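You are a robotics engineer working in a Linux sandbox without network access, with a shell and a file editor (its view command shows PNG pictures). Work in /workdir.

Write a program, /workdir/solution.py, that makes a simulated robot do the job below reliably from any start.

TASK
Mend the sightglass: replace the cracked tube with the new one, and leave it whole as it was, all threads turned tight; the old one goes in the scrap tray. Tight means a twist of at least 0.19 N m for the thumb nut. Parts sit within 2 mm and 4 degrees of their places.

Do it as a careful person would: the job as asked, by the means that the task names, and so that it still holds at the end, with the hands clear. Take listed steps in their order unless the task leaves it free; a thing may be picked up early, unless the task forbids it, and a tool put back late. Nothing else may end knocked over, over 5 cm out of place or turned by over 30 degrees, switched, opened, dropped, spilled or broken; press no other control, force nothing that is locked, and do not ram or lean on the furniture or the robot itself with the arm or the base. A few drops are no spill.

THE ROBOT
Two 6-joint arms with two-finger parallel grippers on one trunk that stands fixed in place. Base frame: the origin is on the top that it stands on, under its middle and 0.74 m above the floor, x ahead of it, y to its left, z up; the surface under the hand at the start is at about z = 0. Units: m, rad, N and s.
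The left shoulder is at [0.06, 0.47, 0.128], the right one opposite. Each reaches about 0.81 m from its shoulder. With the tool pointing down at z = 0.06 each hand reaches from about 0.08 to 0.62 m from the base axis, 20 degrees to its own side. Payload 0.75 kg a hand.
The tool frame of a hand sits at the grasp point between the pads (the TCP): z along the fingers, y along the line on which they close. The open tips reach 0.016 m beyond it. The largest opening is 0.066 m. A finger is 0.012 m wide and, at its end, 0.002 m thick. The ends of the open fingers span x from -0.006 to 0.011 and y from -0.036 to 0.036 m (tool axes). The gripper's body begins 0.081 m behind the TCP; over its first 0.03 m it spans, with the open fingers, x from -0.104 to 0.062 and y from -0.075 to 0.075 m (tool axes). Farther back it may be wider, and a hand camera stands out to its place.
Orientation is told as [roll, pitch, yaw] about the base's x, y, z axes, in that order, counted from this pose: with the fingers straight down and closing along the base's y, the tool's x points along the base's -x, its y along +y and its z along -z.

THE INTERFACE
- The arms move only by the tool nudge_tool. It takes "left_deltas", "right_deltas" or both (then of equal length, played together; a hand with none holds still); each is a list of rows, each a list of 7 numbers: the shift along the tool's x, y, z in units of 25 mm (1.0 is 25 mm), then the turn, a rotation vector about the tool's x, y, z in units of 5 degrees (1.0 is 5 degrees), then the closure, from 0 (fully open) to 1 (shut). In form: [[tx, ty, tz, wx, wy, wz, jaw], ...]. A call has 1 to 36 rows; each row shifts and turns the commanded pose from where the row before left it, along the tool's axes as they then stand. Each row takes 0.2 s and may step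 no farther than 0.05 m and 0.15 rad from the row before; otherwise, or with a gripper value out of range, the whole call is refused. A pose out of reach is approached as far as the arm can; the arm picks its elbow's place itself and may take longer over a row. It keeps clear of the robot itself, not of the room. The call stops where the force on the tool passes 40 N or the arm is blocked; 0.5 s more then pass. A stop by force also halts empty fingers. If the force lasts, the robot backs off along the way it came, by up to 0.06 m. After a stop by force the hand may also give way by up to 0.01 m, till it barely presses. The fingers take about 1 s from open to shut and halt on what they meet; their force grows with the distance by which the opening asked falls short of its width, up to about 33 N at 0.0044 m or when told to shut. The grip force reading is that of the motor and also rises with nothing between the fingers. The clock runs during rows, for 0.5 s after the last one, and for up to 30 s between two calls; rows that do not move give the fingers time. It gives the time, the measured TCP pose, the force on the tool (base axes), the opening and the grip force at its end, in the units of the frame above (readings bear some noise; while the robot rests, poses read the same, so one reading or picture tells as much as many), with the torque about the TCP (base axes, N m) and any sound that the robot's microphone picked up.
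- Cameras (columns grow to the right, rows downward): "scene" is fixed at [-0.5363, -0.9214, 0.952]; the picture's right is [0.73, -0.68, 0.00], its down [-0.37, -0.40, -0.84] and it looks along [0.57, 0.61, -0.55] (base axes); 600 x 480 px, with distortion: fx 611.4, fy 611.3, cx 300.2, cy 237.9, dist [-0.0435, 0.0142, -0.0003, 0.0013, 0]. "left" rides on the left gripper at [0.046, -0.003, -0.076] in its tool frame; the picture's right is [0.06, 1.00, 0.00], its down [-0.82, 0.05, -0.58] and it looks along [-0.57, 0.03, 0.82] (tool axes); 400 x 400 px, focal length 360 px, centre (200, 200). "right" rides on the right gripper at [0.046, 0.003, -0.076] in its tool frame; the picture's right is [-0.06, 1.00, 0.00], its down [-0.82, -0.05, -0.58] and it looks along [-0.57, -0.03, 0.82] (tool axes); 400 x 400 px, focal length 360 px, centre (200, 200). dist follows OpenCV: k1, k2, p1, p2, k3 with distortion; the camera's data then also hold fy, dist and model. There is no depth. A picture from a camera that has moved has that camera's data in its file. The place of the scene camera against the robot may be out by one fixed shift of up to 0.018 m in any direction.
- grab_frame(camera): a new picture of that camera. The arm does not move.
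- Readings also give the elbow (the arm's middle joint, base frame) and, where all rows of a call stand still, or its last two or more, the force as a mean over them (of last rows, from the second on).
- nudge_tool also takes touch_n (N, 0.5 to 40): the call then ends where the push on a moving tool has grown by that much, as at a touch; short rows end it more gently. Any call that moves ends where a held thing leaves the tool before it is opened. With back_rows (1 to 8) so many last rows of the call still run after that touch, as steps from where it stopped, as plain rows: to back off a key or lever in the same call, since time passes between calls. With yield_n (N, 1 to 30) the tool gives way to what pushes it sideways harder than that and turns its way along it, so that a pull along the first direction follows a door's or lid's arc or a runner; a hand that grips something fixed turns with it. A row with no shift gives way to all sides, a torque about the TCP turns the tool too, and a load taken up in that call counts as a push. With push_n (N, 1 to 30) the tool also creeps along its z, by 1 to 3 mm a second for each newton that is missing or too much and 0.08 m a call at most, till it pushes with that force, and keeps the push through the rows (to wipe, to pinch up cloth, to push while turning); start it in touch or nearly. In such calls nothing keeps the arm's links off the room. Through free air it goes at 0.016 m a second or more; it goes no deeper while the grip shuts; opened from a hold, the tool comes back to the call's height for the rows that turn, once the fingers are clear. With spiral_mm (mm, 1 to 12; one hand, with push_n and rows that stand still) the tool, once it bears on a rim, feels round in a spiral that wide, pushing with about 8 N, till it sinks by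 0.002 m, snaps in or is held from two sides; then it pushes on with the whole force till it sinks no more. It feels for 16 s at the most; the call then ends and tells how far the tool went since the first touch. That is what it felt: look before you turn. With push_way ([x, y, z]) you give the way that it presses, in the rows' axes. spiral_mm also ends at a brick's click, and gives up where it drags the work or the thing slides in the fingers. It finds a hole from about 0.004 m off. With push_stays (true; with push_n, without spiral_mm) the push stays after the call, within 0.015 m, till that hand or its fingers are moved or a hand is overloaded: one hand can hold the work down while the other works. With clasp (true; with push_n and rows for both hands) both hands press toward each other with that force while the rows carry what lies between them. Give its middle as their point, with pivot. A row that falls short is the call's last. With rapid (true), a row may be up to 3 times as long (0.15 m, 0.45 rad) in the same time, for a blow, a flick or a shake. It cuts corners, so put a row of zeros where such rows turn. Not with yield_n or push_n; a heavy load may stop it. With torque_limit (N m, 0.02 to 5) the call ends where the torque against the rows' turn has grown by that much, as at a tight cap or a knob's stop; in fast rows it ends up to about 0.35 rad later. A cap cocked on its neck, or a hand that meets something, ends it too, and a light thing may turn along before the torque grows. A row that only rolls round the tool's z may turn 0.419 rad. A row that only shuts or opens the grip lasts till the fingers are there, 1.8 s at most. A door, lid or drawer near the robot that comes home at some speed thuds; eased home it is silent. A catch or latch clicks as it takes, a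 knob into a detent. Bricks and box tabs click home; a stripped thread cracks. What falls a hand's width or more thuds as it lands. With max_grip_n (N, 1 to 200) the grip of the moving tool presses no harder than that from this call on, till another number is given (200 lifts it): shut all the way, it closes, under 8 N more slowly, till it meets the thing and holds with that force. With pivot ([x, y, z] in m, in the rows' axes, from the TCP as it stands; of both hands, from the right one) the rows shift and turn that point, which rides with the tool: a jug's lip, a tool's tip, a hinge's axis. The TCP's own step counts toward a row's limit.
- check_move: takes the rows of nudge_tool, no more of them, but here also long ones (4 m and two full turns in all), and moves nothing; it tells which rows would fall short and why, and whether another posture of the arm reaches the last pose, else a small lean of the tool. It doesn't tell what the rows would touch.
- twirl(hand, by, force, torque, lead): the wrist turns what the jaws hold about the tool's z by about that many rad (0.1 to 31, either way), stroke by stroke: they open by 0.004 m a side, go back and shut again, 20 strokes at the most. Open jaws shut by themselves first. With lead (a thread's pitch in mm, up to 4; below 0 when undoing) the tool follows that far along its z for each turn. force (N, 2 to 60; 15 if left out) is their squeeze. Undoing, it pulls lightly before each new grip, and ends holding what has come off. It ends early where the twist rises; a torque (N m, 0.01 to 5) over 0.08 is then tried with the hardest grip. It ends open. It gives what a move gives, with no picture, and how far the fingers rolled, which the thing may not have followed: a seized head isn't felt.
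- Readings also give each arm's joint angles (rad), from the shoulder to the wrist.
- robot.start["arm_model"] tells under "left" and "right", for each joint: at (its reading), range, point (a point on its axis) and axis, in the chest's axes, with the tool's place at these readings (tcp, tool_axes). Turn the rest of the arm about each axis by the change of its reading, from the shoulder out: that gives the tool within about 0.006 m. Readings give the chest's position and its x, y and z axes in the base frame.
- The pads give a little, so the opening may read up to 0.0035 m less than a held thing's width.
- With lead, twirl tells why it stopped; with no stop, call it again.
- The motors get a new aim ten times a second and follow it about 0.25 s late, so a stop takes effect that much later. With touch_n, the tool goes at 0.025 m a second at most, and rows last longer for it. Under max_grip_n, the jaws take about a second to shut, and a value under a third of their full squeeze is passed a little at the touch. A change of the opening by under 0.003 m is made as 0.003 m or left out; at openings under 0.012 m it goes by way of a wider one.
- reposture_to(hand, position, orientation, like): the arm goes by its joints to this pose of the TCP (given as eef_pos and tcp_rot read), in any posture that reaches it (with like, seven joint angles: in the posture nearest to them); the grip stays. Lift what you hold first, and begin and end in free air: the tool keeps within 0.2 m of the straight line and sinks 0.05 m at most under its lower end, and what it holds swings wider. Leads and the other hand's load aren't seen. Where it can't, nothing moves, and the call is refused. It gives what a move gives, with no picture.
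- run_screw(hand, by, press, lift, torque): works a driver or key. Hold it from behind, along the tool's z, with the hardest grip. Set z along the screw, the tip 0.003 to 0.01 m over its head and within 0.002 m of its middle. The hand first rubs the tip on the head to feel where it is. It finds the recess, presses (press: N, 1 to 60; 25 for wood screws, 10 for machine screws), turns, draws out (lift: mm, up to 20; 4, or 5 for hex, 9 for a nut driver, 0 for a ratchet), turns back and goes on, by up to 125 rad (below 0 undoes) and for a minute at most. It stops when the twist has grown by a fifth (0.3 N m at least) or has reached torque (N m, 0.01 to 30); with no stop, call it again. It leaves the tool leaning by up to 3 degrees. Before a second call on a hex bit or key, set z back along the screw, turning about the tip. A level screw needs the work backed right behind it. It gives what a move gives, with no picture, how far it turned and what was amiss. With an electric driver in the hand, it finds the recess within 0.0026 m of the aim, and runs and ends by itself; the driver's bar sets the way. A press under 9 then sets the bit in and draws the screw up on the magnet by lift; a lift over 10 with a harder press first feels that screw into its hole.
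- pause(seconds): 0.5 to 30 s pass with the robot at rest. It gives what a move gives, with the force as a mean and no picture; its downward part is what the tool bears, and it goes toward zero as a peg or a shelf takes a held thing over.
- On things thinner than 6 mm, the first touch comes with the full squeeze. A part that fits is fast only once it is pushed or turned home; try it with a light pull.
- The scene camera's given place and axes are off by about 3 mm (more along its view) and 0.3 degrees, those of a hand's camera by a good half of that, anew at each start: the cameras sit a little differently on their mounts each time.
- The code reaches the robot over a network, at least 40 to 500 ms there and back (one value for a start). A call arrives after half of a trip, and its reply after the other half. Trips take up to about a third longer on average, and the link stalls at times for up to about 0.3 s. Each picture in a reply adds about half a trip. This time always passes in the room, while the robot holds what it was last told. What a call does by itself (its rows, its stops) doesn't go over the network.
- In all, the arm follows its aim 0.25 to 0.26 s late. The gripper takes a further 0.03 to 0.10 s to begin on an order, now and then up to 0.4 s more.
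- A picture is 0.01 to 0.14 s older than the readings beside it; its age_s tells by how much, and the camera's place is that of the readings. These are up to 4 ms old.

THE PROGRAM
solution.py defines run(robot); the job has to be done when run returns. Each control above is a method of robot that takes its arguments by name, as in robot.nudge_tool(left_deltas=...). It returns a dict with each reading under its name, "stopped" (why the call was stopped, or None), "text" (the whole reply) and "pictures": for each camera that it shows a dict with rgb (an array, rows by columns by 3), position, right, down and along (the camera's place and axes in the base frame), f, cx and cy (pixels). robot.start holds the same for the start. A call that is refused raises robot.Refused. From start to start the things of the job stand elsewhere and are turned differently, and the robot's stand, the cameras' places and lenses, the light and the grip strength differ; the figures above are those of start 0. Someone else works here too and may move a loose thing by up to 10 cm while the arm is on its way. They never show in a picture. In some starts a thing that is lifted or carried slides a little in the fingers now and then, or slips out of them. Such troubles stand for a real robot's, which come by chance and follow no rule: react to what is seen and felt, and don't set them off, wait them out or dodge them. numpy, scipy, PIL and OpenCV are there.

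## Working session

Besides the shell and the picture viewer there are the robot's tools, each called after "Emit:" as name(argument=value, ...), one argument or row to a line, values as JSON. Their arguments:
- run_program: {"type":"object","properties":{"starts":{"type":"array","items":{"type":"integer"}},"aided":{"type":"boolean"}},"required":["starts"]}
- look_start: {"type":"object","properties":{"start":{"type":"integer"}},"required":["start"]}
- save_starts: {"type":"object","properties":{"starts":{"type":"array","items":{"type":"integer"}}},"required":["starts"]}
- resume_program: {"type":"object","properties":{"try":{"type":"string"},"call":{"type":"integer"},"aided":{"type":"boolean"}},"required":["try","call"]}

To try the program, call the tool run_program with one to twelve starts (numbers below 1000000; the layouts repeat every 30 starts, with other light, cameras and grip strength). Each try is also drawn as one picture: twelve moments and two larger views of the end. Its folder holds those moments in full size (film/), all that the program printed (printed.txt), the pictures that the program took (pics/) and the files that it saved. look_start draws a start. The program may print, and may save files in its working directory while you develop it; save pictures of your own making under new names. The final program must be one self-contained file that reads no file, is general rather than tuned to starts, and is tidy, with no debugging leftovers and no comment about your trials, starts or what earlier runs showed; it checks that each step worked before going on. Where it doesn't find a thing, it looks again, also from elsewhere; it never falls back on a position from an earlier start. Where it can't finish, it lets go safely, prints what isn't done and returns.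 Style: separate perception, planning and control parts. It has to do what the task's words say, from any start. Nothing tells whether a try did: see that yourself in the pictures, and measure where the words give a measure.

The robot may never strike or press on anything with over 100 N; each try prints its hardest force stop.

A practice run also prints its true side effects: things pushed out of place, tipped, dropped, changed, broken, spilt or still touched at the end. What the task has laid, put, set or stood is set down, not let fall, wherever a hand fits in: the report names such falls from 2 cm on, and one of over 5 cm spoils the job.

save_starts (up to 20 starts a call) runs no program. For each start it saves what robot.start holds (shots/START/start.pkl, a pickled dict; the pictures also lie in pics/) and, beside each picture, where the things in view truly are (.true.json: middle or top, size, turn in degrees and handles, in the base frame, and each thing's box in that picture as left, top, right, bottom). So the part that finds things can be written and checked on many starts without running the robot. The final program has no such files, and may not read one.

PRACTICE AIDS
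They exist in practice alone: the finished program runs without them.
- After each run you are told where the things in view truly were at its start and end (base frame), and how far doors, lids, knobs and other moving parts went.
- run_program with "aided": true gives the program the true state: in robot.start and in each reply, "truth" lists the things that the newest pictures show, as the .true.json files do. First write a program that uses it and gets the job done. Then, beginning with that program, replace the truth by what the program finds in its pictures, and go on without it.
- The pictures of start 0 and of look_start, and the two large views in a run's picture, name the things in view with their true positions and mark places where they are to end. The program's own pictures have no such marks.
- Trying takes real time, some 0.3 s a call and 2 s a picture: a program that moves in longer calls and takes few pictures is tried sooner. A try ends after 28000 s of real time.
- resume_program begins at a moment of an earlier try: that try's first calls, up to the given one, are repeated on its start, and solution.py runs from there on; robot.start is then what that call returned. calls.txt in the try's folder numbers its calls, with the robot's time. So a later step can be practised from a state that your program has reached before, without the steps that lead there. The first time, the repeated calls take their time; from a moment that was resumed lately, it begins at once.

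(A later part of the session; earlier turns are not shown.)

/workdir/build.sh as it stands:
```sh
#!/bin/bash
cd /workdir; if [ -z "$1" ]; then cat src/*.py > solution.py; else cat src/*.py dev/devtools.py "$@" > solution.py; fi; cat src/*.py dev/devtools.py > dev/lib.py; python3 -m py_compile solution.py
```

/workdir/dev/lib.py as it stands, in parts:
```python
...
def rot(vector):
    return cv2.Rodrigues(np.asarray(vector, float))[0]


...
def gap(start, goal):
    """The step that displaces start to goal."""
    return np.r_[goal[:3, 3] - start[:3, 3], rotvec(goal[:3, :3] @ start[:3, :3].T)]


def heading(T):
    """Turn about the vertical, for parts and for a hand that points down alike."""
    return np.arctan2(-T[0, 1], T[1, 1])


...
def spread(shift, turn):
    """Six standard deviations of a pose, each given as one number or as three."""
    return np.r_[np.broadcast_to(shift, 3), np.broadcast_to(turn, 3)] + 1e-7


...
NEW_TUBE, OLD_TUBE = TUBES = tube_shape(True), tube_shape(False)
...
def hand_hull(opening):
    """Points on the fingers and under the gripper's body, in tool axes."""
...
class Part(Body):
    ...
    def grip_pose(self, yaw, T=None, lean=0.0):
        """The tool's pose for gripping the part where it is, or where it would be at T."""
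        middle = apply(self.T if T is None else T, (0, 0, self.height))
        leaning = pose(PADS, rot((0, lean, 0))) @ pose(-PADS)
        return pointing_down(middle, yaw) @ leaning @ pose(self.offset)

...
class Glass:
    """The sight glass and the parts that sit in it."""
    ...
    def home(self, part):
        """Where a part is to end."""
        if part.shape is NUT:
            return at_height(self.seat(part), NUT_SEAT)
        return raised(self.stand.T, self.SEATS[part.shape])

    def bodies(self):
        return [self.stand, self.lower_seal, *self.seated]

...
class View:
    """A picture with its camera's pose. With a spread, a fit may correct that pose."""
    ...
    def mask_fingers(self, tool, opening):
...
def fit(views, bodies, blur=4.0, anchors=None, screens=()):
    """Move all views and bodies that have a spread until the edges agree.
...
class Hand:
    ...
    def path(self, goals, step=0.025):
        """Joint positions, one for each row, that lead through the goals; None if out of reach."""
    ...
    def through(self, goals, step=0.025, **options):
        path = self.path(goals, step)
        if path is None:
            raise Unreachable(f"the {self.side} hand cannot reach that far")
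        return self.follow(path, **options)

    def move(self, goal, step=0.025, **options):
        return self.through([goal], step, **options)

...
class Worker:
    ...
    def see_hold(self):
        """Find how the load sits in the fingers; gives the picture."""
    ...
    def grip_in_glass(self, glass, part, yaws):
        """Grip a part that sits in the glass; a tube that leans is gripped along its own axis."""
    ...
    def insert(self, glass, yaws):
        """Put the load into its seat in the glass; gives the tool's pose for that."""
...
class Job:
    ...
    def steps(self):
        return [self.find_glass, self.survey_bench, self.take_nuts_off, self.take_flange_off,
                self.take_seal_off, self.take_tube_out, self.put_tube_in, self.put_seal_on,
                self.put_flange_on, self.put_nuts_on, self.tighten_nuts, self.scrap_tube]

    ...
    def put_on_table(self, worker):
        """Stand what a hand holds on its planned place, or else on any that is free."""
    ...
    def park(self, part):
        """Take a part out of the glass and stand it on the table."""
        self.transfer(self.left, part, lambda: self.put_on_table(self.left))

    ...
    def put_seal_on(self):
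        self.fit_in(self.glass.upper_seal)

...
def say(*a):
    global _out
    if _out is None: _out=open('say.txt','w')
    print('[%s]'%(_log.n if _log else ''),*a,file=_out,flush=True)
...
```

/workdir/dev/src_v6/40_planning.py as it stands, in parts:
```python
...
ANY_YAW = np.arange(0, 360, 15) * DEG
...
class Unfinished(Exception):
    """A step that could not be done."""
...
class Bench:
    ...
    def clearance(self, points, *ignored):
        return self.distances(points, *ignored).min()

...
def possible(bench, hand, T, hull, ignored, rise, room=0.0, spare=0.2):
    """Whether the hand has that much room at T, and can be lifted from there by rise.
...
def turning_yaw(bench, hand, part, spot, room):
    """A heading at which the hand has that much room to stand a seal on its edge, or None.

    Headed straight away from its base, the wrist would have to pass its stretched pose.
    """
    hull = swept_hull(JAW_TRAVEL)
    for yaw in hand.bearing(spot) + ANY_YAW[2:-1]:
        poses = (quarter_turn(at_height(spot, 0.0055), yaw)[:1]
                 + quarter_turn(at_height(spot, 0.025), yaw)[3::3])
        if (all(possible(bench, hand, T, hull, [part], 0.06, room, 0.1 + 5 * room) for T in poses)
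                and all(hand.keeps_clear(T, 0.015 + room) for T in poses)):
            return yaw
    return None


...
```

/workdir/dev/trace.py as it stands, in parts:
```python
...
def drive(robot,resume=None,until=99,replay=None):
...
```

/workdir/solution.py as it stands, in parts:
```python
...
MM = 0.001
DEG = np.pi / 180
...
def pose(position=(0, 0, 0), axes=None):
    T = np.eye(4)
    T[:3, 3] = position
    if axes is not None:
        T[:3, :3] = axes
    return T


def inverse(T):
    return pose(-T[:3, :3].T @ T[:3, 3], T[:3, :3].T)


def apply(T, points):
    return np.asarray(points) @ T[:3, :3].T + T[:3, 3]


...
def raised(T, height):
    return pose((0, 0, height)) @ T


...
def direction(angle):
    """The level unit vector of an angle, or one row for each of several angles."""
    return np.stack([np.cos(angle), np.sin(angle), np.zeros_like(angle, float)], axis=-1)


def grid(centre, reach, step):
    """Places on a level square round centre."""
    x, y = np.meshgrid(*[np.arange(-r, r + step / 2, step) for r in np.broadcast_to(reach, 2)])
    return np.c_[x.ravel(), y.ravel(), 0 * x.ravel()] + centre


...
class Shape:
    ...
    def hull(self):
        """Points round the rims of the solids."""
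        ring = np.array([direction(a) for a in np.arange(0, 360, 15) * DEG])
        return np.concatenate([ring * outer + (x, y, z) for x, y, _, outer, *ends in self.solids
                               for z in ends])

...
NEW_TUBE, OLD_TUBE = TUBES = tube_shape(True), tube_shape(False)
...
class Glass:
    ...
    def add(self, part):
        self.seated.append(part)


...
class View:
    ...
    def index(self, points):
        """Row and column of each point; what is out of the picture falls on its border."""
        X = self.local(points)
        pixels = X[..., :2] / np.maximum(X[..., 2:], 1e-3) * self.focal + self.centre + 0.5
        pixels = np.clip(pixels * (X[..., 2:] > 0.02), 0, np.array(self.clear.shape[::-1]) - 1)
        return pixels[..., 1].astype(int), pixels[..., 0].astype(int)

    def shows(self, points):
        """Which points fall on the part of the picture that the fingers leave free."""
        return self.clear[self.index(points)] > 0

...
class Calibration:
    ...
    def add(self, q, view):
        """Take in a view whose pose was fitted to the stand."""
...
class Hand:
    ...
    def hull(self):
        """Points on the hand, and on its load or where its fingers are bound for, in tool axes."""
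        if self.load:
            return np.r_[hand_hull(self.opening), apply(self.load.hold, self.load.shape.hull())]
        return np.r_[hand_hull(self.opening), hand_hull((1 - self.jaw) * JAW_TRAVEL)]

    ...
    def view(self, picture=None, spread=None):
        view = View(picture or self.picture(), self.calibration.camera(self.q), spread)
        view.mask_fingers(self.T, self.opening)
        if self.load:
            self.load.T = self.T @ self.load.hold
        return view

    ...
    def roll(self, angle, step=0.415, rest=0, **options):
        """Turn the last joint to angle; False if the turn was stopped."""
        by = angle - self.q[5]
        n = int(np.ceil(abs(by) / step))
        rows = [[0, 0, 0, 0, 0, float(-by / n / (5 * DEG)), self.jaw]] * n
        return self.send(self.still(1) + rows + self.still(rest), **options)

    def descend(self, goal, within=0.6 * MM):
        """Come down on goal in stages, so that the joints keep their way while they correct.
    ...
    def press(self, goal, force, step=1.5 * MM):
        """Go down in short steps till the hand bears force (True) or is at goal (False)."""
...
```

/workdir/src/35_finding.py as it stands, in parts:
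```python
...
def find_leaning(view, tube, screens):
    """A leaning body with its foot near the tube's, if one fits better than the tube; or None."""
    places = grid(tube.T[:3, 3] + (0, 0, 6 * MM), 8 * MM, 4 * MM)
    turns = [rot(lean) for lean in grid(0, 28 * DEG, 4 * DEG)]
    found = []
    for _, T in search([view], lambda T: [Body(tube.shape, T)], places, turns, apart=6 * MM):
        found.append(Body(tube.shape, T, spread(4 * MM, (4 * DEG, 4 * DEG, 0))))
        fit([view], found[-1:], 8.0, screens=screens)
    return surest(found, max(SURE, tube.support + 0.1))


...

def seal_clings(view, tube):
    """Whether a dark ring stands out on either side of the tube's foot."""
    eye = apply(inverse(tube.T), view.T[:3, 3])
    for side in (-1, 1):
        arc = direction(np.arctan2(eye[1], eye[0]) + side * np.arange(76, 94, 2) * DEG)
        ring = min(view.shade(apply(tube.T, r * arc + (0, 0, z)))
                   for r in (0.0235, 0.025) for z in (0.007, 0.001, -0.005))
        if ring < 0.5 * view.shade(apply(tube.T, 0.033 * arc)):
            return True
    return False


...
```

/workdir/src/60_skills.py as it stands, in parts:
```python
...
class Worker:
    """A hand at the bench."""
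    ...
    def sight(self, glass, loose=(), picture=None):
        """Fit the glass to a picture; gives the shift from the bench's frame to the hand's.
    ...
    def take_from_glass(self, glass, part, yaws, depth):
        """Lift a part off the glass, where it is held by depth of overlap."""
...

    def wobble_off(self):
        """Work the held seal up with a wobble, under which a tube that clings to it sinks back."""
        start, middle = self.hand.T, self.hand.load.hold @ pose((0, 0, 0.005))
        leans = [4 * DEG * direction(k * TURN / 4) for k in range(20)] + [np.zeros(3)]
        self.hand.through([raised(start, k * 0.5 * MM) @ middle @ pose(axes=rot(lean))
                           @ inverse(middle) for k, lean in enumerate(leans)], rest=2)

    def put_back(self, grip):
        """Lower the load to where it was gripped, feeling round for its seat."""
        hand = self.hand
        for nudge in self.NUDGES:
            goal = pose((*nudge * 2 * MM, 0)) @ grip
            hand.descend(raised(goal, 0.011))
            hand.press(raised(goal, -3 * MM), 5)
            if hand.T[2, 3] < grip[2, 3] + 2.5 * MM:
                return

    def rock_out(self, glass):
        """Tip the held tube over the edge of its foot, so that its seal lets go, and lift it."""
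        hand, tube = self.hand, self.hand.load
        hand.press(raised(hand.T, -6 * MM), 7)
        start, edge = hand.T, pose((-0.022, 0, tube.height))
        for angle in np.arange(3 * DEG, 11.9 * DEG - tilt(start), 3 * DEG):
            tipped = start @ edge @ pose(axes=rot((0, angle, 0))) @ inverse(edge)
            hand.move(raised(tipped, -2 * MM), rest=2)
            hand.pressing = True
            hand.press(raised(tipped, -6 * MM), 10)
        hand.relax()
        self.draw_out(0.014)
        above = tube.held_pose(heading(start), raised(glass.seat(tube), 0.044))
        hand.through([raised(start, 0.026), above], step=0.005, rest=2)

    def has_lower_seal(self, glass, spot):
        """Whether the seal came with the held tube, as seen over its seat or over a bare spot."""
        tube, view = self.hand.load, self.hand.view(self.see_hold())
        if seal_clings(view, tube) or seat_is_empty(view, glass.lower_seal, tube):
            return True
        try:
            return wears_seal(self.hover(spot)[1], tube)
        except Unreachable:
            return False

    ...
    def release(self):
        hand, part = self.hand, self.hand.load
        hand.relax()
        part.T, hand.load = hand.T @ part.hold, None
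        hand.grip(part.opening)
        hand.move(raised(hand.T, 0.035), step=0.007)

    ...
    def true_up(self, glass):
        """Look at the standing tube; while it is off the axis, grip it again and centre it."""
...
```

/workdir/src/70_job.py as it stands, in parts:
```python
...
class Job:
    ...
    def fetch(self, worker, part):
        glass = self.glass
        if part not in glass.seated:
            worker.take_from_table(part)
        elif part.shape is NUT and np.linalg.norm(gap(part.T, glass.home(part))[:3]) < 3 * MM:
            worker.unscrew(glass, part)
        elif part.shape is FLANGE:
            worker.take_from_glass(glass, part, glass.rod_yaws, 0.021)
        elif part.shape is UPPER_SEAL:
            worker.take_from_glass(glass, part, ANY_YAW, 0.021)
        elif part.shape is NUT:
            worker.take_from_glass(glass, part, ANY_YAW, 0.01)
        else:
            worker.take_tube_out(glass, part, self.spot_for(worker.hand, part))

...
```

```bash
cd /workdir && python3 - <<'E'
p='src/60_skills.py'; s=open(p).read()
a=s.index('    def wobble_off(self):'); b=s.index('    def rock_out(self, glass):')
s=s[:a]+'''    def put_back(self, grip):
        """Lower the load to where it was gripped, feeling round for its seat, and let go."""
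        hand = self.hand
        for nudge in np.roll(self.NUDGES, -1, axis=0):
            goal = pose((*nudge * 2 * MM, 0)) @ grip
            hand.descend(raised(goal, 0.011))
            hand.press(raised(goal, -3 * MM), 5)
            if hand.T[2, 3] < grip[2, 3] + 2 * MM:
                break
        self.release()

    def lifts_tube(self, glass):
        """Whether the tube has come up with the held upper seal."""
        tube, picture, before = glass.tube, self.hand.picture(), glass.tube.T
        self.sight(glass, [tube], picture)
        tube.T = before
        if tube.shape is NEW_TUBE:
            return tube.support < 0.65
        return tube.support < 0.73 and amber_fills(self.hand.view(picture), glass.upper_seal)

    def take_seal_off(self, glass):
        """Lift the upper seal off; if the tube comes with it, put both back and grip elsewhere."""
        seal = glass.upper_seal
        for skew in (0, 0, 0, 15, 0, 15, 0):
            self.take_from_glass(glass, seal, glass.rod_yaws[0] + ANY_YAW[::2] + skew * DEG, 0.02)
            grip = seal.T @ inverse(seal.hold)
            if not self.lifts_tube(glass):
                return
            self.put_back(grip)
            glass.add(seal)
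            self.bench.snags.append(grip)
        raise Unfinished("the upper seal does not come off the tube")

'''+s[b:]
open(p,'w').write(s)
p='src/70_job.py'; s=open(p).read()
s=s.replace("            worker.take_from_glass(glass, part, ANY_YAW, 0.021)\n","            worker.take_seal_off(glass)\n")
open(p,'w').write(s)
p='src/35_finding.py'; s=open(p).read()
s=s.replace('''def seal_clings(view, tube):''','''def amber_fills(view, seal):
    """Whether the cracked tube shows right up to the far edge of the held seal's hole."""
    eye = apply(inverse(seal.T), view.T[:3, 3])
    arc = direction(np.arctan2(-eye[1], -eye[0]) + np.arange(-70, 71, 4) * DEG)
    points = np.concatenate([apply(seal.T, r * arc + (0, 0, 0.008)) for r in (0.0135, 0.015)])
    points = points[view.shows(points)]
    hsv = cv2.cvtColor(view.rgb, cv2.COLOR_RGB2HSV)[view.index(points)]
    return np.sum((hsv[:, 1] > 90) & (hsv[:, 0] > 7) & (hsv[:, 0] < 28)) > 0.55 * len(points)


def seal_clings(view, tube):''')
s=s.replace("places = grid(tube.T[:3, 3] + (0, 0, 6 * MM), 8 * MM, 4 * MM)","places = grid(tube.T[:3, 3] + (0, 0, 6 * MM), 12 * MM, 4 * MM)")
open(p,'w').write(s)
p='src/40_planning.py'; s=open(p).read()
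s=s.replace('''        if (all(possible(bench, hand, T, hull, [part], 0.06, room, 0.1 + 5 * room) for T in poses)
''','''        landing = spot[:3, 3] + 0.028 * direction(yaw) + part.shape.hull()
        if (bench.clearance(landing, part) > room / 2
                and all(possible(bench, hand, T, hull, [part], 0.06, room, 0.1 + 5 * room)
                        for T in poses)
''')
open(p,'w').write(s)
E
./build.sh; awk 'length>100' solution.py; python3 dev/unused.py; sed -n '/^def turning_yaw/,/^def turning_spot/p' solution.py; sed -n '/^def grid/,/^$/p' solution.py
```

```text
unused: []
def turning_yaw(bench, hand, part, spot, room):
    """A heading at which the hand has that much room to stand a seal on its edge, or None.

    Headed straight away from its base, the wrist would have to pass its stretched pose.
    """
    hull = swept_hull(JAW_TRAVEL)
    for yaw in hand.bearing(spot) + ANY_YAW[2:-1]:
        poses = (quarter_turn(at_height(spot, 0.0055), yaw)[:1]
                 + quarter_turn(at_height(spot, 0.025), yaw)[3::3])
        landing = spot[:3, 3] + 0.028 * direction(yaw) + part.shape.hull()
        if (bench.clearance(landing, part) > room / 2
                and all(possible(bench, hand, T, hull, [part], 0.06, room, 0.1 + 5 * room)
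                        for T in poses)
                and all(hand.keeps_clear(T, 0.015 + room) for T in poses)):
            return yaw
    return None


def turning_spot(bench, hand, part):
def grid(centre, reach, step):
    """Places on a level square round centre."""
    x, y = np.meshgrid(*[np.arange(-r, r + step / 2, step) for r in np.broadcast_to(reach, 2)])
    return np.c_[x.ravel(), y.ravel(), 0 * x.ravel()] + centre
```

```bash
cd /workdir && cat > /tmp/q6.py <<'E'
import sys,glob,pickle; sys.path.insert(0,'/workdir/dev')
from lib import *
S={d.split('/')[-2][-3:]:pickle.load(open(d,'rb')) for d in sorted(glob.glob('/workdir/runs/168_*/snaps.pkl'))}
R={}
for k,v in S.items():
    for i,c in enumerate(v):
        if not c['tube'] or i%2==0: continue
        g=Glass(c['stand'],NEW_TUBE if c['new'] else OLD_TUBE); seal=g.upper_seal; tube=g.tube
        g.seated=[tube]; home=tube.T; sup=[]
        for rise in (0,c['lift']):
            view=View(c['pic'],c['cam'],spread(0.7*MM,0.15*DEG)); view.mask_fingers(c['T'],c['w'])
            seal.T=c['T']@c['hold']; tube.T=raised(home,rise)
            tube.spread=spread((1.5*MM,1.5*MM,MM),(.5*DEG,.5*DEG,0))
            fit([view],g.bodies(),5.0,screens=[seal]); sup.append(tube.support)
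        view=View(c['pic'],c['cam']); view.mask_fingers(c['T'],c['w'])
        came=c['tube'][0][2]>.104
        R.setdefault((c['new'],came),[]).append((round(float(sup[1]-sup[0]),2),int(amber_fills(view,seal))))
for k in sorted(R): print('new' if k[0] else 'old','CAME' if k[1] else 'stay',*sorted(R[k]),'\n')
E
python3 /tmp/q6.py
```

```text
old stay (-0.19, 0) (-0.16, 0) (-0.16, 0) (-0.15, 0) (-0.15, 0) (-0.15, 0) (-0.14, 0) (-0.14, 0) (-0.13, 0) (-0.13, 0) (-0.13, 0) (-0.12, 0) (-0.12, 0) (-0.1, 0) (-0.1, 0) (-0.1, 0) (-0.1, 0) (-0.1, 0) (-0.09, 0) (-0.08, 0) (-0.08, 0) (-0.06, 0) (-0.06, 0) (-0.05, 0) (-0.05, 0) (-0.03, 0) (-0.03, 0) (-0.03, 0) (-0.03, 0) (0.04, 0) (0.04, 0) (0.13, 1) 

old CAME (-0.1, 1) (-0.08, 1) (-0.07, 1) (-0.06, 1) (-0.02, 1) (-0.01, 1) (0.02, 1) (0.02, 1) (0.03, 1) (0.04, 1) (0.09, 1) (0.12, 1) (0.13, 1) (0.14, 1) (0.14, 1) (0.15, 1) (0.15, 1) (0.17, 1) (0.18, 1) (0.18, 1) (0.19, 1) (0.22, 1) (0.22, 1) (0.26, 1) (0.26, 1) (0.31, 1) 

new stay (-0.2, 0) (-0.14, 0) (-0.12, 0) (-0.12, 0) (-0.11, 0) (-0.1, 0) (-0.1, 0) (-0.09, 0) (-0.08, 0) (-0.07, 0) (-0.07, 0) (-0.07, 0) (-0.06, 0) (-0.05, 0) (-0.05, 0) (-0.05, 0) (-0.04, 0) (-0.04, 0) 

new CAME (0.1, 0) (0.11, 0) (0.13, 0) (0.15, 0) (0.17, 0) (0.17, 0) (0.18, 0) (0.2, 0) (0.2, 0) 
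```

```bash
cd /workdir && python3 - <<'E'
p='src/60_skills.py'; s=open(p).read()
a=s.index('    def lifts_tube(self, glass):'); b=s.index('    def rock_out(self, glass):')
s=s[:a]+'''    def lifts_tube(self, glass, rise):
        """Whether the tube has come up by rise with the held upper seal."""
        tube, picture, supports = glass.tube, self.hand.picture(), []
        if tube.shape is OLD_TUBE:
            return amber_fills(self.hand.view(picture), glass.upper_seal)
        for z in (rise, 0):
            tube.T = raised(glass.home(tube), z)
            self.sight(glass, [tube], picture)
            supports.append(tube.support)
        tube.T = glass.home(tube)
        return supports[0] > supports[1] + 0.04

    def take_seal_off(self, glass):
        """Lift the upper seal off; if the tube comes with it, put both back and grip elsewhere."""
        seal = glass.upper_seal
        for skew in (0, 0, 0, 15, 0, 15, 0):
            self.take_from_glass(glass, seal, glass.rod_yaws[0] + ANY_YAW[::2] + skew * DEG, 0.02)
            grip = seal.T @ inverse(seal.hold)
            was_on_tube = np.linalg.norm(gap(seal.T, glass.home(seal))[:3]) < 8 * MM
            if not (was_on_tube and self.lifts_tube(glass, self.hand.T[2, 3] - grip[2, 3])):
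                return
            self.put_back(grip)
            glass.add(seal)
            self.bench.snags.append(grip)
        raise Unfinished("the upper seal does not come off the tube")

'''+s[b:]
open(p,'w').write(s)
E
cat >> dev/trace.py <<'E'
_lt=Worker.lifts_tube
def _lifts(self,glass,rise):
    r=_lt(self,glass,rise); t=[(t['centre'][2],t['tilt']) for t in _log.truth or [] if 'tube' in t['name'] and t['centre'][2]>.08]
    say('NOTE' if r or (t and t[0][0]>.0995) else '','lifts',r,'%.1f'%(rise*1e3),'w%.1f'%(self.hand.opening*1e3),'yaw%.0f'%(heading(self.hand.T)/DEG),t); return r
Worker.lifts_tube=_lifts
E
cat > /tmp/e7.py <<'E'
def run(robot):
    """Provoke the tube to come up: a first grip at an odd yaw, and the seal taken off the new tube once."""
    global SAVE
    SAVE=False
    job=drive(robot,until=3); w=job.left; h=w.hand; g=job.glass
    tf=Worker.take_from_glass; n=[0]
    def odd(self,glass,part,yaws,depth):
        n[0]+=1
        return tf(self,glass,part,yaws+15*DEG*(n[0]==1),depth)
    Worker.take_from_glass=odd
    try:
        for s in job.steps()[4:8]: say('=====',s.__name__); s()
        say('NOTE ---- new'); job.park(g.upper_seal); w.true_up(g)
        for s in job.steps()[7:9]: say('=====',s.__name__); s()
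        say('NOTE flange on')
    except Exception as e: say('FAILED',repr(e))
    print(''.join(l[:150] for l in open('say.txt') if 'FAILED' in l or 'lifts' in l or ('NOTE' in l and 'seek' not in l)))
E
./build.sh dev/trace.py /tmp/e7.py
```

```text
(no output)
```

Emit:
run_program(
  starts=[276,286,287,288,289,291,292,293,360,365],
  aided=true,
)

```text
start 276: the program ran to its end; ended at 1028 s after 575 calls; force stops 0; side effects: none; picture: runs/169_start276/film.png
truly, at the start (base frame, m): new tube middle [0.13, 0.277, 0.038], turned -169.0 degrees; top flange middle [0.12, 0.11, 0.152], turned -90.0 degrees; thumb nut middle [0.164, 0.11, 0.164], turned -90.0 degrees; thumb nut middle [0.098, 0.148, 0.164], turned -90.0 degrees; thumb nut middle [0.098, 0.072, 0.164], turned -90.0 degrees; cracked tube middle [0.12, 0.11, 0.099], turned -90.0 degrees; leaflet middle [0.433, 0.25, 0.133], turned -88.0 degrees
truly, at the end (base frame, m): rubber seal middle [0.119, 0.11, 0.064], turned -102.0 degrees; new tube middle [0.119, 0.11, 0.099], turned 168.0 degrees; rubber seal middle [0.107, 0.075, 0.087], turned 136.0 degrees; top flange middle [-0.03, 0.261, 0.017], turned -91.0 degrees; thumb nut middle [-0.112, 0.17, 0.018], turned -38.0 degrees; thumb nut middle [0.26, 0.39, 0.018], turned 44.0 degrees; thumb nut middle [-0.13, 0.322, 0.018], turned -58.0 degrees; cracked tube middle [0.137, -0.058, 0.038], turned -88.0 degrees; can bell middle [-0.15, 0.09, 0.015], turned -77.0 degrees; leaflet middle [0.433, 0.25, 0.133], turned -88.0 degrees; scrap tray middle [0.013, -0.22, 0.02], turned -106.0 degrees
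[256]  lifts False 21.2 w5.8 yaw-15 [(0.099, 0)]
[310]   hold cracked tube [-4.48  0.62 -0.33 -0.4  -3.66  0.01] NOTE slid
[426] NOTE ---- new
[445] NOTE lifts True 22.2 w5.9 yaw-30 [(0.122, 1)]
[483] NOTE lifts True 22.5 w5.8 yaw-150 [(0.122, 1)]
[524] NOTE lifts True 22.0 w6.1 yaw-120 [(0.122, 2)]
[575] FAILED Unfinished('the upper seal could not be gripped')

start 286: the program ran to its end; ended at 1073 s after 579 calls; force stops 0; side effects: none; picture: runs/169_start286/film.png
truly, at the start (base frame, m): rubber seal middle [0.17, 0.01, 0.063], turned -90.0 degrees; new tube middle [0.324, 0.223, 0.038], turned -162.0 degrees; top flange middle [0.17, 0.01, 0.152], turned -90.0 degrees; thumb nut middle [0.214, 0.01, 0.164], turned -90.0 degrees; thumb nut middle [0.148, 0.048, 0.164], turned -90.0 degrees; thumb nut middle [0.148, -0.028, 0.164], turned -90.0 degrees; cracked tube middle [0.17, 0.01, 0.099], turned -90.0 degrees; scrap tray top [0.135, -0.196, 0.004], turned -61.0 degrees; scrap tray middle [0.135, -0.196, 0.02], turned -61.0 degrees; leaflet middle [0.478, 0.268, 0.133], turned -88.0 degrees
truly, at the end (base frame, m): rubber seal middle [0.17, 0.01, 0.063], turned -93.0 degrees; new tube middle [0.17, 0.01, 0.099], turned -165.0 degrees; rubber seal middle [0.17, 0.011, 0.134], turned -150.0 degrees; top flange middle [0.171, 0.01, 0.152], turned -90.0 degrees; thumb nut middle [0.215, 0.168, 0.018], turned 19.0 degrees; thumb nut middle [-0.007, 0.227, 0.018], turned -15.0 degrees; thumb nut middle [-0.046, 0.147, 0.018], turned -48.0 degrees; cracked tube middle [0.295, -0.012, 0.038], turned -105.0 degrees; scrap tray top [0.135, -0.196, 0.004], turned -61.0 degrees; scrap tray middle [0.135, -0.196, 0.02],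 turned -61.0 degrees; can bell middle [-0.1, -0.01, 0.015], turned -77.0 degrees; leaflet middle [0.478, 0.268, 0.133], turned -88.0 degrees
[210]   hold thumb nut [0.14 0.03 5.47 0.01 1.26 0.  ] NOTE slid
[279]  lifts False 21.4 w5.6 yaw-15 [(0.099, 0)]
[461] NOTE ---- new
[478]  lifts False 22.6 w7.0 yaw-30 [(0.099, 0)]
[579] NOTE flange on

start 287: the program ran to its end; ended at 1123 s after 717 calls; force stops 0; side effects: none; picture: runs/169_start287/film.png
truly, at the start (base frame, m): new tube middle [0.189, 0.287, 0.038], turned -165.0 degrees; top flange middle [0.17, 0.11, 0.152], turned -90.0 degrees; thumb nut middle [0.214, 0.11, 0.164], turned -90.0 degrees; thumb nut middle [0.148, 0.148, 0.164], turned -90.0 degrees; thumb nut middle [0.148, 0.072, 0.164], turned -90.0 degrees; cracked tube middle [0.17, 0.11, 0.099], turned -90.0 degrees; scrap tray top [0.324, -0.083, 0.004], turned -74.0 degrees; leaflet middle [0.365, 0.287, 0.133], turned -84.0 degrees
truly, at the end (base frame, m): rubber seal middle [0.17, 0.111, 0.063], turned -88.0 degrees; new tube middle [0.17, 0.111, 0.099], turned -178.0 degrees; rubber seal middle [0.17, 0.111, 0.134], turned -104.0 degrees; top flange middle [0.17, 0.11, 0.152], turned -90.0 degrees; thumb nut middle [-0.102, 0.19, 0.018], turned -47.0 degrees; thumb nut middle [0.119, 0.253, 0.018], turned -54.0 degrees; thumb nut middle [-0.032, 0.142, 0.018], turned -63.0 degrees; cracked tube middle [0.148, -0.059, 0.038], turned -104.0 degrees; scrap tray top [0.324, -0.083, 0.004], turned -74.0 degrees; leaflet middle [0.365, 0.287, 0.133], turned -84.0 degrees; scrap tray middle [0.324, -0.083, 0.02], turned -74.0 degrees; can bell middle [-0.1, 0.09, 0.015], turned -77.0 degrees
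[258]  lifts False 20.3 w5.8 yaw-16 [(0.099, 0)]
[458] NOTE ---- new
[480] NOTE lifts True 21.8 w6.0 yaw-30 [(0.121, 1)]
[515] NOTE lifts True 21.5 w6.0 yaw-150 [(0.121, 1)]
[547] NOTE lifts True 21.8 w6.0 yaw-121 [(0.121, 1)]
[580] NOTE lifts True 22.5 w7.0 yaw75 [(0.122, 1)]
[618]  lifts False 21.9 w5.8 yaw-0 [(0.099, 0)]
[717] NOTE flange on

start 288: the program ran to its end; ended at 1107 s after 755 calls; force stops 0; side effects: none; picture: runs/169_start288/film.png
truly, at the start (base frame, m): rubber seal middle [0.12, 0.11, 0.063], turned -90.0 degrees; new tube middle [0.065, 0.303, 0.038], turned 127.0 degrees; top flange middle [0.12, 0.11, 0.152], turned -90.0 degrees; thumb nut middle [0.164, 0.11, 0.164], turned -90.0 degrees; thumb nut middle [0.098, 0.148, 0.164], turned -90.0 degrees; thumb nut middle [0.098, 0.072, 0.164], turned -90.0 degrees; cracked tube middle [0.12, 0.11, 0.099], turned -90.0 degrees; scrap tray top [0.261, -0.081, 0.004], turned -124.0 degrees; leaflet middle [0.375, 0.312, 0.133], turned -75.0 degrees
truly, at the end (base frame, m): rubber seal middle [0.119, 0.11, 0.064], turned -91.0 degrees; new tube middle [0.005, 0.239, 0.021], turned 107.0 degrees; rubber seal middle [0.047, 0.253, 0.024], turned -81.0 degrees; top flange middle [-0.08, 0.209, 0.017], turned -109.0 degrees; thumb nut middle [0.187, 0.268, 0.018], turned 10.0 degrees; thumb nut middle [0.126, 0.256, 0.018], turned -59.0 degrees; thumb nut middle [0.227, 0.227, 0.018], turned 18.0 degrees; cracked tube middle [0.153, -0.043, 0.038], turned -90.0 degrees; scrap tray middle [0.261, -0.081, 0.02], turned -124.0 degrees; can bell middle [-0.15, 0.09, 0.015], turned -77.0 degrees; leaflet middle [0.375, 0.312, 0.133], turned -75.0 degrees
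[255]  lifts False 20.9 w5.9 yaw-15 [(0.099, 0)]
[310]   hold cracked tube [-4.91  0.75  0.18 -0.54 -3.93  0.02] NOTE slid
[409] NOTE near miss 6 at 50/79 ends 37 16 insert
[445] NOTE ---- new
[462] NOTE lifts True 20.4 w7.0 yaw-150 [(0.12, 2)]
[495] NOTE lifts True 20.6 w7.0 yaw-30 [(0.12, 1)]
[527] NOTE lifts True 19.2 w7.0 yaw0 [(0.118, 0)]
[566] NOTE lifts True 20.1 w5.9 yaw-105 [(0.12, 4)]
[684] NOTE lifts False 22.5 w6.6 yaw-60 [(0.128, 18)]
[688]   hold upper seal [-1.4   0.49 -7.52  0.13 -0.71 -0.  ] NOTE slid
[694]   hold upper seal [-4.65  0.73 15.93  0.12 -4.97 -0.  ] NOTE slid
[708] NOTE seated new tube False 0.25 TRUE [0.005, 0.239] foot -0.006 tilt 90
[712] NOTE leaning None 0.2626199183768305
[729] NOTE leaning None 0.270746044393716
[745] NOTE leaning None 0.2755064295215133
[755] FAILED Unfinished('the new tube could not be gripped')

start 289: the program ran to its end; ended at 1099 s after 700 calls; force stops 0; side effects: none; picture: runs/169_start289/film.png
truly, at the start (base frame, m): new tube middle [0.18, 0.397, 0.038], turned 94.0 degrees; top flange middle [0.17, 0.11, 0.152], turned -90.0 degrees; thumb nut middle [0.214, 0.11, 0.164], turned -90.0 degrees; thumb nut middle [0.148, 0.148, 0.164], turned -90.0 degrees; thumb nut middle [0.148, 0.072, 0.164], turned -90.0 degrees; cracked tube middle [0.17, 0.11, 0.099], turned -90.0 degrees; scrap tray top [0.129, -0.194, 0.004], turned -79.0 degrees; leaflet middle [0.38, 0.432, 0.133], turned -79.0 degrees
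truly, at the end (base frame, m): rubber seal middle [0.17, 0.11, 0.063], turned -84.0 degrees; new tube middle [0.171, 0.11, 0.099], turned 9.0 degrees; rubber seal middle [0.171, 0.109, 0.134], turned -156.0 degrees; top flange middle [0.17, 0.11, 0.152], turned -90.0 degrees; thumb nut middle [0.201, 0.279, 0.018], turned 11.0 degrees; thumb nut middle [0.351, 0.112, 0.018], turned -63.0 degrees; cracked tube middle [0.303, -0.009, 0.038], turned -75.0 degrees; scrap tray top [0.129, -0.194, 0.004], turned -79.0 degrees; can bell middle [-0.1, 0.09, 0.015], turned -77.0 degrees; scrap tray middle [0.129, -0.194, 0.02], turned -79.0 degrees; leaflet middle [0.38, 0.432, 0.133], turned -79.0 degrees
[268]  lifts False 20.8 w5.8 yaw-16 [(0.099, 0)]
[424] NOTE ---- new
[442] NOTE lifts True 22.2 w6.8 yaw-30 [(0.121, 1)]
[478] NOTE lifts True 21.1 w6.8 yaw-151 [(0.118, 1)]
[519]  lifts False 23.6 w6.8 yaw-121 [(0.099, 0)]
[545] NOTE seated new tube False 0.76 TRUE [0.172, 0.109] foot 0.061 tilt 0
[573] NOTE seated new tube False 0.77 TRUE [0.17, 0.109] foot 0.061 tilt 0
[700] NOTE flange on

start 291: the program ran to its end; ended at 1160 s after 699 calls; force stops 0; side effects: none; picture: runs/169_start291/film.png
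truly, at the start (base frame, m): new tube middle [0.166, 0.247, 0.038], turned -177.0 degrees; top flange middle [0.17, 0.11, 0.152], turned -90.0 degrees; thumb nut middle [0.214, 0.11, 0.164], turned -90.0 degrees; thumb nut middle [0.148, 0.148, 0.164], turned -90.0 degrees; thumb nut middle [0.148, 0.072, 0.164], turned -90.0 degrees; cracked tube middle [0.17, 0.11, 0.099], turned -90.0 degrees; scrap tray top [0.261, -0.157, 0.004], turned -57.0 degrees; leaflet middle [0.405, 0.292, 0.133], turned -97.0 degrees; scrap tray middle [0.261, -0.157, 0.02], turned -57.0 degrees
truly, at the end (base frame, m): rubber seal middle [0.169, 0.111, 0.063], turned -84.0 degrees; new tube middle [0.169, 0.111, 0.099], turned 113.0 degrees; rubber seal middle [0.169, 0.111, 0.134], turned -120.0 degrees; top flange middle [0.007, 0.229, 0.017], turned -74.0 degrees; thumb nut middle [0.23, 0.328, 0.018], turned 15.0 degrees; thumb nut middle [-0.102, 0.192, 0.018], turned -37.0 degrees; cracked tube middle [0.235, -0.023, 0.038], turned -103.0 degrees; scrap tray top [0.261, -0.157, 0.004], turned -57.0 degrees; leaflet middle [0.405, 0.292, 0.133], turned -97.0 degrees; scrap tray middle [0.261, -0.157, 0.02], turned -57.0 degrees; can bell middle [-0.1, 0.09, 0.015], turned -77.0 degrees
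[264]  lifts False 24.1 w5.9 yaw-15 [(0.099, 0)]
[420] NOTE ---- new
[438] NOTE lifts True 22.0 w7.0 yaw-30 [(0.121, 1)]
[470] NOTE lifts True 20.3 w7.0 yaw-150 [(0.12, 1)]
[508] NOTE lifts True 21.2 w7.0 yaw-120 [(0.121, 1)]
[545] NOTE lifts True 21.8 w6.2 yaw75 [(0.121, 2)]
[579] NOTE lifts True 20.1 w7.0 yaw-0 [(0.12, 2)]
[649] NOTE lifts True 22.5 w6.2 yaw-165 [(0.122, 2)]
[684] NOTE lifts True 21.6 w7.0 yaw-60 [(0.121, 0)]
[699] FAILED Unfinished('the upper seal does not come off the tube')

start 292: the program ran to its end; ended at 1164 s after 664 calls; force stops 0; side effects: none; picture: runs/169_start292/film.png
truly, at the start (base frame, m): new tube middle [-0.006, 0.256, 0.038], turned -114.0 degrees; top flange middle [0.17, 0.11, 0.152], turned -90.0 degrees; thumb nut middle [0.214, 0.11, 0.164], turned -90.0 degrees; thumb nut middle [0.148, 0.148, 0.164], turned -90.0 degrees; thumb nut middle [0.148, 0.072, 0.164], turned -90.0 degrees; cracked tube middle [0.17, 0.11, 0.099], turned -90.0 degrees; scrap tray top [0.317, -0.196, 0.004], turned -51.0 degrees; leaflet middle [0.413, 0.362, 0.133], turned -96.0 degrees; scrap tray middle [0.317, -0.196, 0.02], turned -51.0 degrees
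truly, at the end (base frame, m): rubber seal middle [0.17, 0.109, 0.064], turned -89.0 degrees; new tube middle [0.255, 0.258, 0.027], turned 95.0 degrees; rubber seal middle [0.253, 0.217, 0.006], turned 37.0 degrees; top flange middle [0.193, 0.29, 0.017], turned -135.0 degrees; thumb nut middle [-0.106, 0.322, 0.018], turned -84.0 degrees; thumb nut middle [0.104, 0.25, 0.018], turned -33.0 degrees; thumb nut middle [0.024, 0.19, 0.018], turned 73.0 degrees; cracked tube middle [0.262, -0.034, 0.038], turned -88.0 degrees; scrap tray top [0.317, -0.196, 0.004], turned -51.0 degrees; can bell middle [-0.1, 0.09, 0.015], turned -77.0 degrees; scrap tray middle [0.317, -0.196, 0.02], turned -51.0 degrees; leaflet middle [0.414, 0.362, 0.133], turned -96.0 degrees
[278]  lifts False 19.9 w5.8 yaw-134 [(0.099, 0)]
[492] NOTE ---- new
[514] NOTE lifts True 23.2 w6.1 yaw-29 [(0.123, 2)]
[664] FAILED Unfinished('the upper seal could not be gripped')

start 293: the program ran to its end; ended at 954 s after 650 calls; force stops 0; side effects: none; picture: runs/169_start293/film.png
truly, at the start (base frame, m): rubber seal middle [0.17, 0.11, 0.063], turned -90.0 degrees; new tube middle [0.233, 0.245, 0.038], turned -115.0 degrees; top flange middle [0.17, 0.11, 0.152], turned -90.0 degrees; thumb nut middle [0.214, 0.11, 0.164], turned -90.0 degrees; thumb nut middle [0.148, 0.148, 0.164], turned -90.0 degrees; thumb nut middle [0.148, 0.072, 0.164], turned -90.0 degrees; cracked tube middle [0.17, 0.11, 0.099], turned -90.0 degrees; scrap tray top [0.148, -0.211, 0.004], turned -86.0 degrees; leaflet middle [0.406, 0.325, 0.133], turned -90.0 degrees; scrap tray middle [0.148, -0.211, 0.02], turned -86.0 degrees
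truly, at the end (base frame, m): rubber seal middle [0.17, 0.11, 0.063], turned -88.0 degrees; new tube middle [0.17, 0.109, 0.099], turned -124.0 degrees; rubber seal middle [0.169, 0.109, 0.135], turned 91.0 degrees; top flange middle [0.17, 0.109, 0.153], turned -90.0 degrees; thumb nut middle [-0.094, 0.31, 0.018], turned -73.0 degrees; thumb nut middle [0.117, 0.252, 0.018], turned -47.0 degrees; thumb nut middle [0.167, 0.283, 0.018], turned -61.0 degrees; cracked tube middle [0.151, -0.057, 0.038], turned -97.0 degrees; scrap tray top [0.148, -0.211, 0.004], turned -86.0 degrees; can bell middle [-0.1, 0.09, 0.015], turned -77.0 degrees; leaflet middle [0.406, 0.325, 0.133], turned -90.0 degrees; scrap tray middle [0.148, -0.211, 0.02], turned -86.0 degrees
[256]  lifts False 22.3 w5.9 yaw-15 [(0.099, 0)]
[419] NOTE ---- new
[439] NOTE lifts True 21.1 w6.6 yaw-30 [(0.12, 0)]
[469] NOTE lifts True 21.6 w7.0 yaw-150 [(0.121, 1)]
[501]  lifts False 20.9 w7.0 yaw-121 [(0.099, 0)]
[528] NOTE seated new tube False 0.74 TRUE [0.169, 0.109] foot 0.061 tilt 0
[650] NOTE flange on

start 360: the program ran to its end; ended at 1314 s after 893 calls; force stops 0; side effects: none; picture: runs/169_start360/film.png
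truly, at the start (base frame, m): new tube middle [0.271, 0.253, 0.038], turned 127.0 degrees; top flange middle [0.22, 0.11, 0.152], turned -90.0 degrees; thumb nut middle [0.264, 0.11, 0.164], turned -90.0 degrees; thumb nut middle [0.198, 0.148, 0.164], turned -90.0 degrees; thumb nut middle [0.198, 0.072, 0.164], turned -90.0 degrees; cracked tube middle [0.22, 0.11, 0.099], turned -90.0 degrees; scrap tray top [0.143, -0.185, 0.004], turned -78.0 degrees; leaflet middle [0.513, 0.299, 0.133], turned -92.0 degrees
truly, at the end (base frame, m): rubber seal middle [0.22, 0.111, 0.063], turned -95.0 degrees; new tube middle [0.22, 0.11, 0.099], turned 144.0 degrees; rubber seal middle [0.22, 0.11, 0.134], turned -121.0 degrees; top flange middle [0.22, 0.11, 0.152], turned -90.0 degrees; thumb nut middle [0.174, 0.271, 0.018], turned -67.0 degrees; thumb nut middle [-0.055, 0.282, 0.018], turned -74.0 degrees; cracked tube middle [0.122, -0.06, 0.038], turned -122.0 degrees; scrap tray top [0.143, -0.185, 0.004], turned -78.0 degrees; leaflet middle [0.513, 0.299, 0.133], turned -92.0 degrees; scrap tray middle [0.143, -0.185, 0.02], turned -78.0 degrees
[286]  lifts False 22.4 w5.7 yaw-15 [(0.099, 0)]
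[450] NOTE ---- new
[471] NOTE lifts True 22.6 w6.8 yaw-30 [(0.122, 2)]
[543] NOTE lifts True 21.1 w6.8 yaw-150 [(0.12, 0)]
[583] NOTE lifts True 22.1 w6.8 yaw-120 [(0.122, 1)]
[617] NOTE lifts True 21.3 w5.9 yaw74 [(0.121, 2)]
[730]  lifts False 22.8 w6.8 yaw-1 [(0.099, 0)]
[754] NOTE seated new tube False 0.73 TRUE [0.219, 0.111] foot 0.061 tilt 0
[787] NOTE seated new tube False 0.76 TRUE [0.221, 0.109] foot 0.061 tilt 0
[893] NOTE flange on

start 365: the program ran to its end; ended at 1292 s after 759 calls; force stops 0; side effects: none; picture: runs/169_start365/film.png
truly, at the start (base frame, m): new tube middle [0.015, 0.102, 0.038], turned 33.0 degrees; top flange middle [0.17, 0.11, 0.152], turned -90.0 degrees; thumb nut middle [0.214, 0.11, 0.164], turned -90.0 degrees; thumb nut middle [0.148, 0.148, 0.164], turned -90.0 degrees; thumb nut middle [0.148, 0.072, 0.164], turned -90.0 degrees; cracked tube middle [0.17, 0.11, 0.099], turned -90.0 degrees; scrap tray top [0.198, -0.226, 0.004], turned -66.0 degrees; leaflet middle [0.453, 0.317, 0.133], turned -81.0 degrees; scrap tray middle [0.198, -0.226, 0.02], turned -66.0 degrees
truly, at the end (base frame, m): rubber seal middle [0.17, 0.109, 0.064], turned -93.0 degrees; new tube middle [0.191, 0.2, 0.042], turned -17.0 degrees; rubber seal middle [0.185, 0.215, 0.006], turned 74.0 degrees; top flange middle [0.194, 0.292, 0.017], turned -90.0 degrees; thumb nut middle [-0.026, 0.19, 0.018], turned -50.0 degrees; thumb nut middle [-0.047, 0.271, 0.018], turned -52.0 degrees; thumb nut middle [0.273, 0.384, 0.018], turned 41.0 degrees; cracked tube middle [0.306, -0.009, 0.038], turned -73.0 degrees; scrap tray top [0.198, -0.226, 0.004], turned -66.0 degrees; can bell middle [-0.1,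 0.09, 0.015], turned -77.0 degrees; scrap tray middle [0.198, -0.226, 0.02], turned -66.0 degrees; leaflet middle [0.453, 0.317, 0.133], turned -81.0 degrees
[270]  lifts False 21.6 w5.7 yaw-15 [(0.099, 0)]
[464] NOTE ---- new
[483] NOTE lifts True 22.8 w6.8 yaw-150 [(0.123, 2)]
[518] NOTE lifts True 22.3 w6.8 yaw-30 [(0.122, 2)]
[555] NOTE lifts True 19.8 w6.8 yaw-120 [(0.12, 2)]
[588] NOTE lifts True 22.2 w6.2 yaw75 [(0.122, 1)]
[622] NOTE lifts True 24.2 w6.8 yaw-0 [(0.124, 2)]
[759] FAILED Unfinished('the upper seal could not be gripped')
```

```bash
cd /workdir && cat > /tmp/e8.py <<'E'
def peeling(grip,angle):
    edge=pose((0,-0.044,0.023))
    return grip@edge@pose(axes=rot((-angle,0,0)))@inverse(edge)
def tubez():
    return [(t['centre'][2],t['tilt']) for t in _log.truth or [] if 'tube' in t['name'] and t['centre'][2]>.08]
def peel(job,angle,tag):
    w=job.left; h=w.hand; g=job.glass; seal=g.upper_seal
    yaws=[y for y in ANY_YAW[::2]+g.rod_yaws[0] if possible(job.bench,h,peeling(seal.grip_pose(y),angle),hand_hull(0.022),[seal,g.tube],0.02,0.008)]
    for _ in range(3):
        w.grip_in_glass(g,seal,yaws); grip=seal.T@inverse(seal.hold); start=h.T; w0=h.opening; log=[]
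        for a in np.linspace(0,angle,6)[1:]:
            h.move(raised(peeling(grip,a),-0.5*MM),rest=2); log.append('%.0f'%(gap(peeling(grip,a),h.T)[2]*1e3))
        h.picture(); t1=tubez(); w1=h.opening
        top=peeling(grip,angle)
        h.through([raised(top,0.012),raised(grip,0.021)],step=0.004,rest=2)
        came=w.lifts_tube(g,h.T[2,3]-grip[2,3]); t2=tubez()
        hold=seal.hold; w.see_hold(); slid=gap(hold,seal.hold)*np.r_[[1e3]*3,[1/DEG]*3]
        st=[t['tilt'] for t in _log.truth if t['name']=='rubber seal' and t['centre'][2]>.12]
        say('RES',tag,'%.0f'%(angle/DEG),'CAME' if came else 'free',len(yaws),'w%.1f %.1f %.1f'%(w0*1e3,w1*1e3,h.opening*1e3),','.join(log),t1,t2,'seal tilt',st,np.round(slid[[0,2,4]]))
        if not came: return
        w.put_back(grip); g.add(seal); job.bench.snags.append(grip)
    raise Unfinished('stuck')
def run(robot):
    global SAVE
    SAVE=False
    job=drive(robot,until=3); w=job.left; h=w.hand; g=job.glass; seal=g.upper_seal
    try:
        peel(job,20*DEG,'old'); job.put_on_table(w)
        for s in job.steps()[5:8]: say('=====',s.__name__); s()
        for a in (20,14,20):
            peel(job,a*DEG,'new'); job.put_on_table(w); job.bench.snags.clear(); w.true_up(g); job.put_seal_on()
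    except Exception as e: say('FAILED',repr(e))
    print(''.join(l[:150] for l in open('say.txt') if 'FAILED' in l or 'RES' in l or ('NOTE' in l and 'seek' not in l and 'lifts' not in l)))
E
./build.sh dev/trace.py /tmp/e8.py
```

```text
(no output)
```

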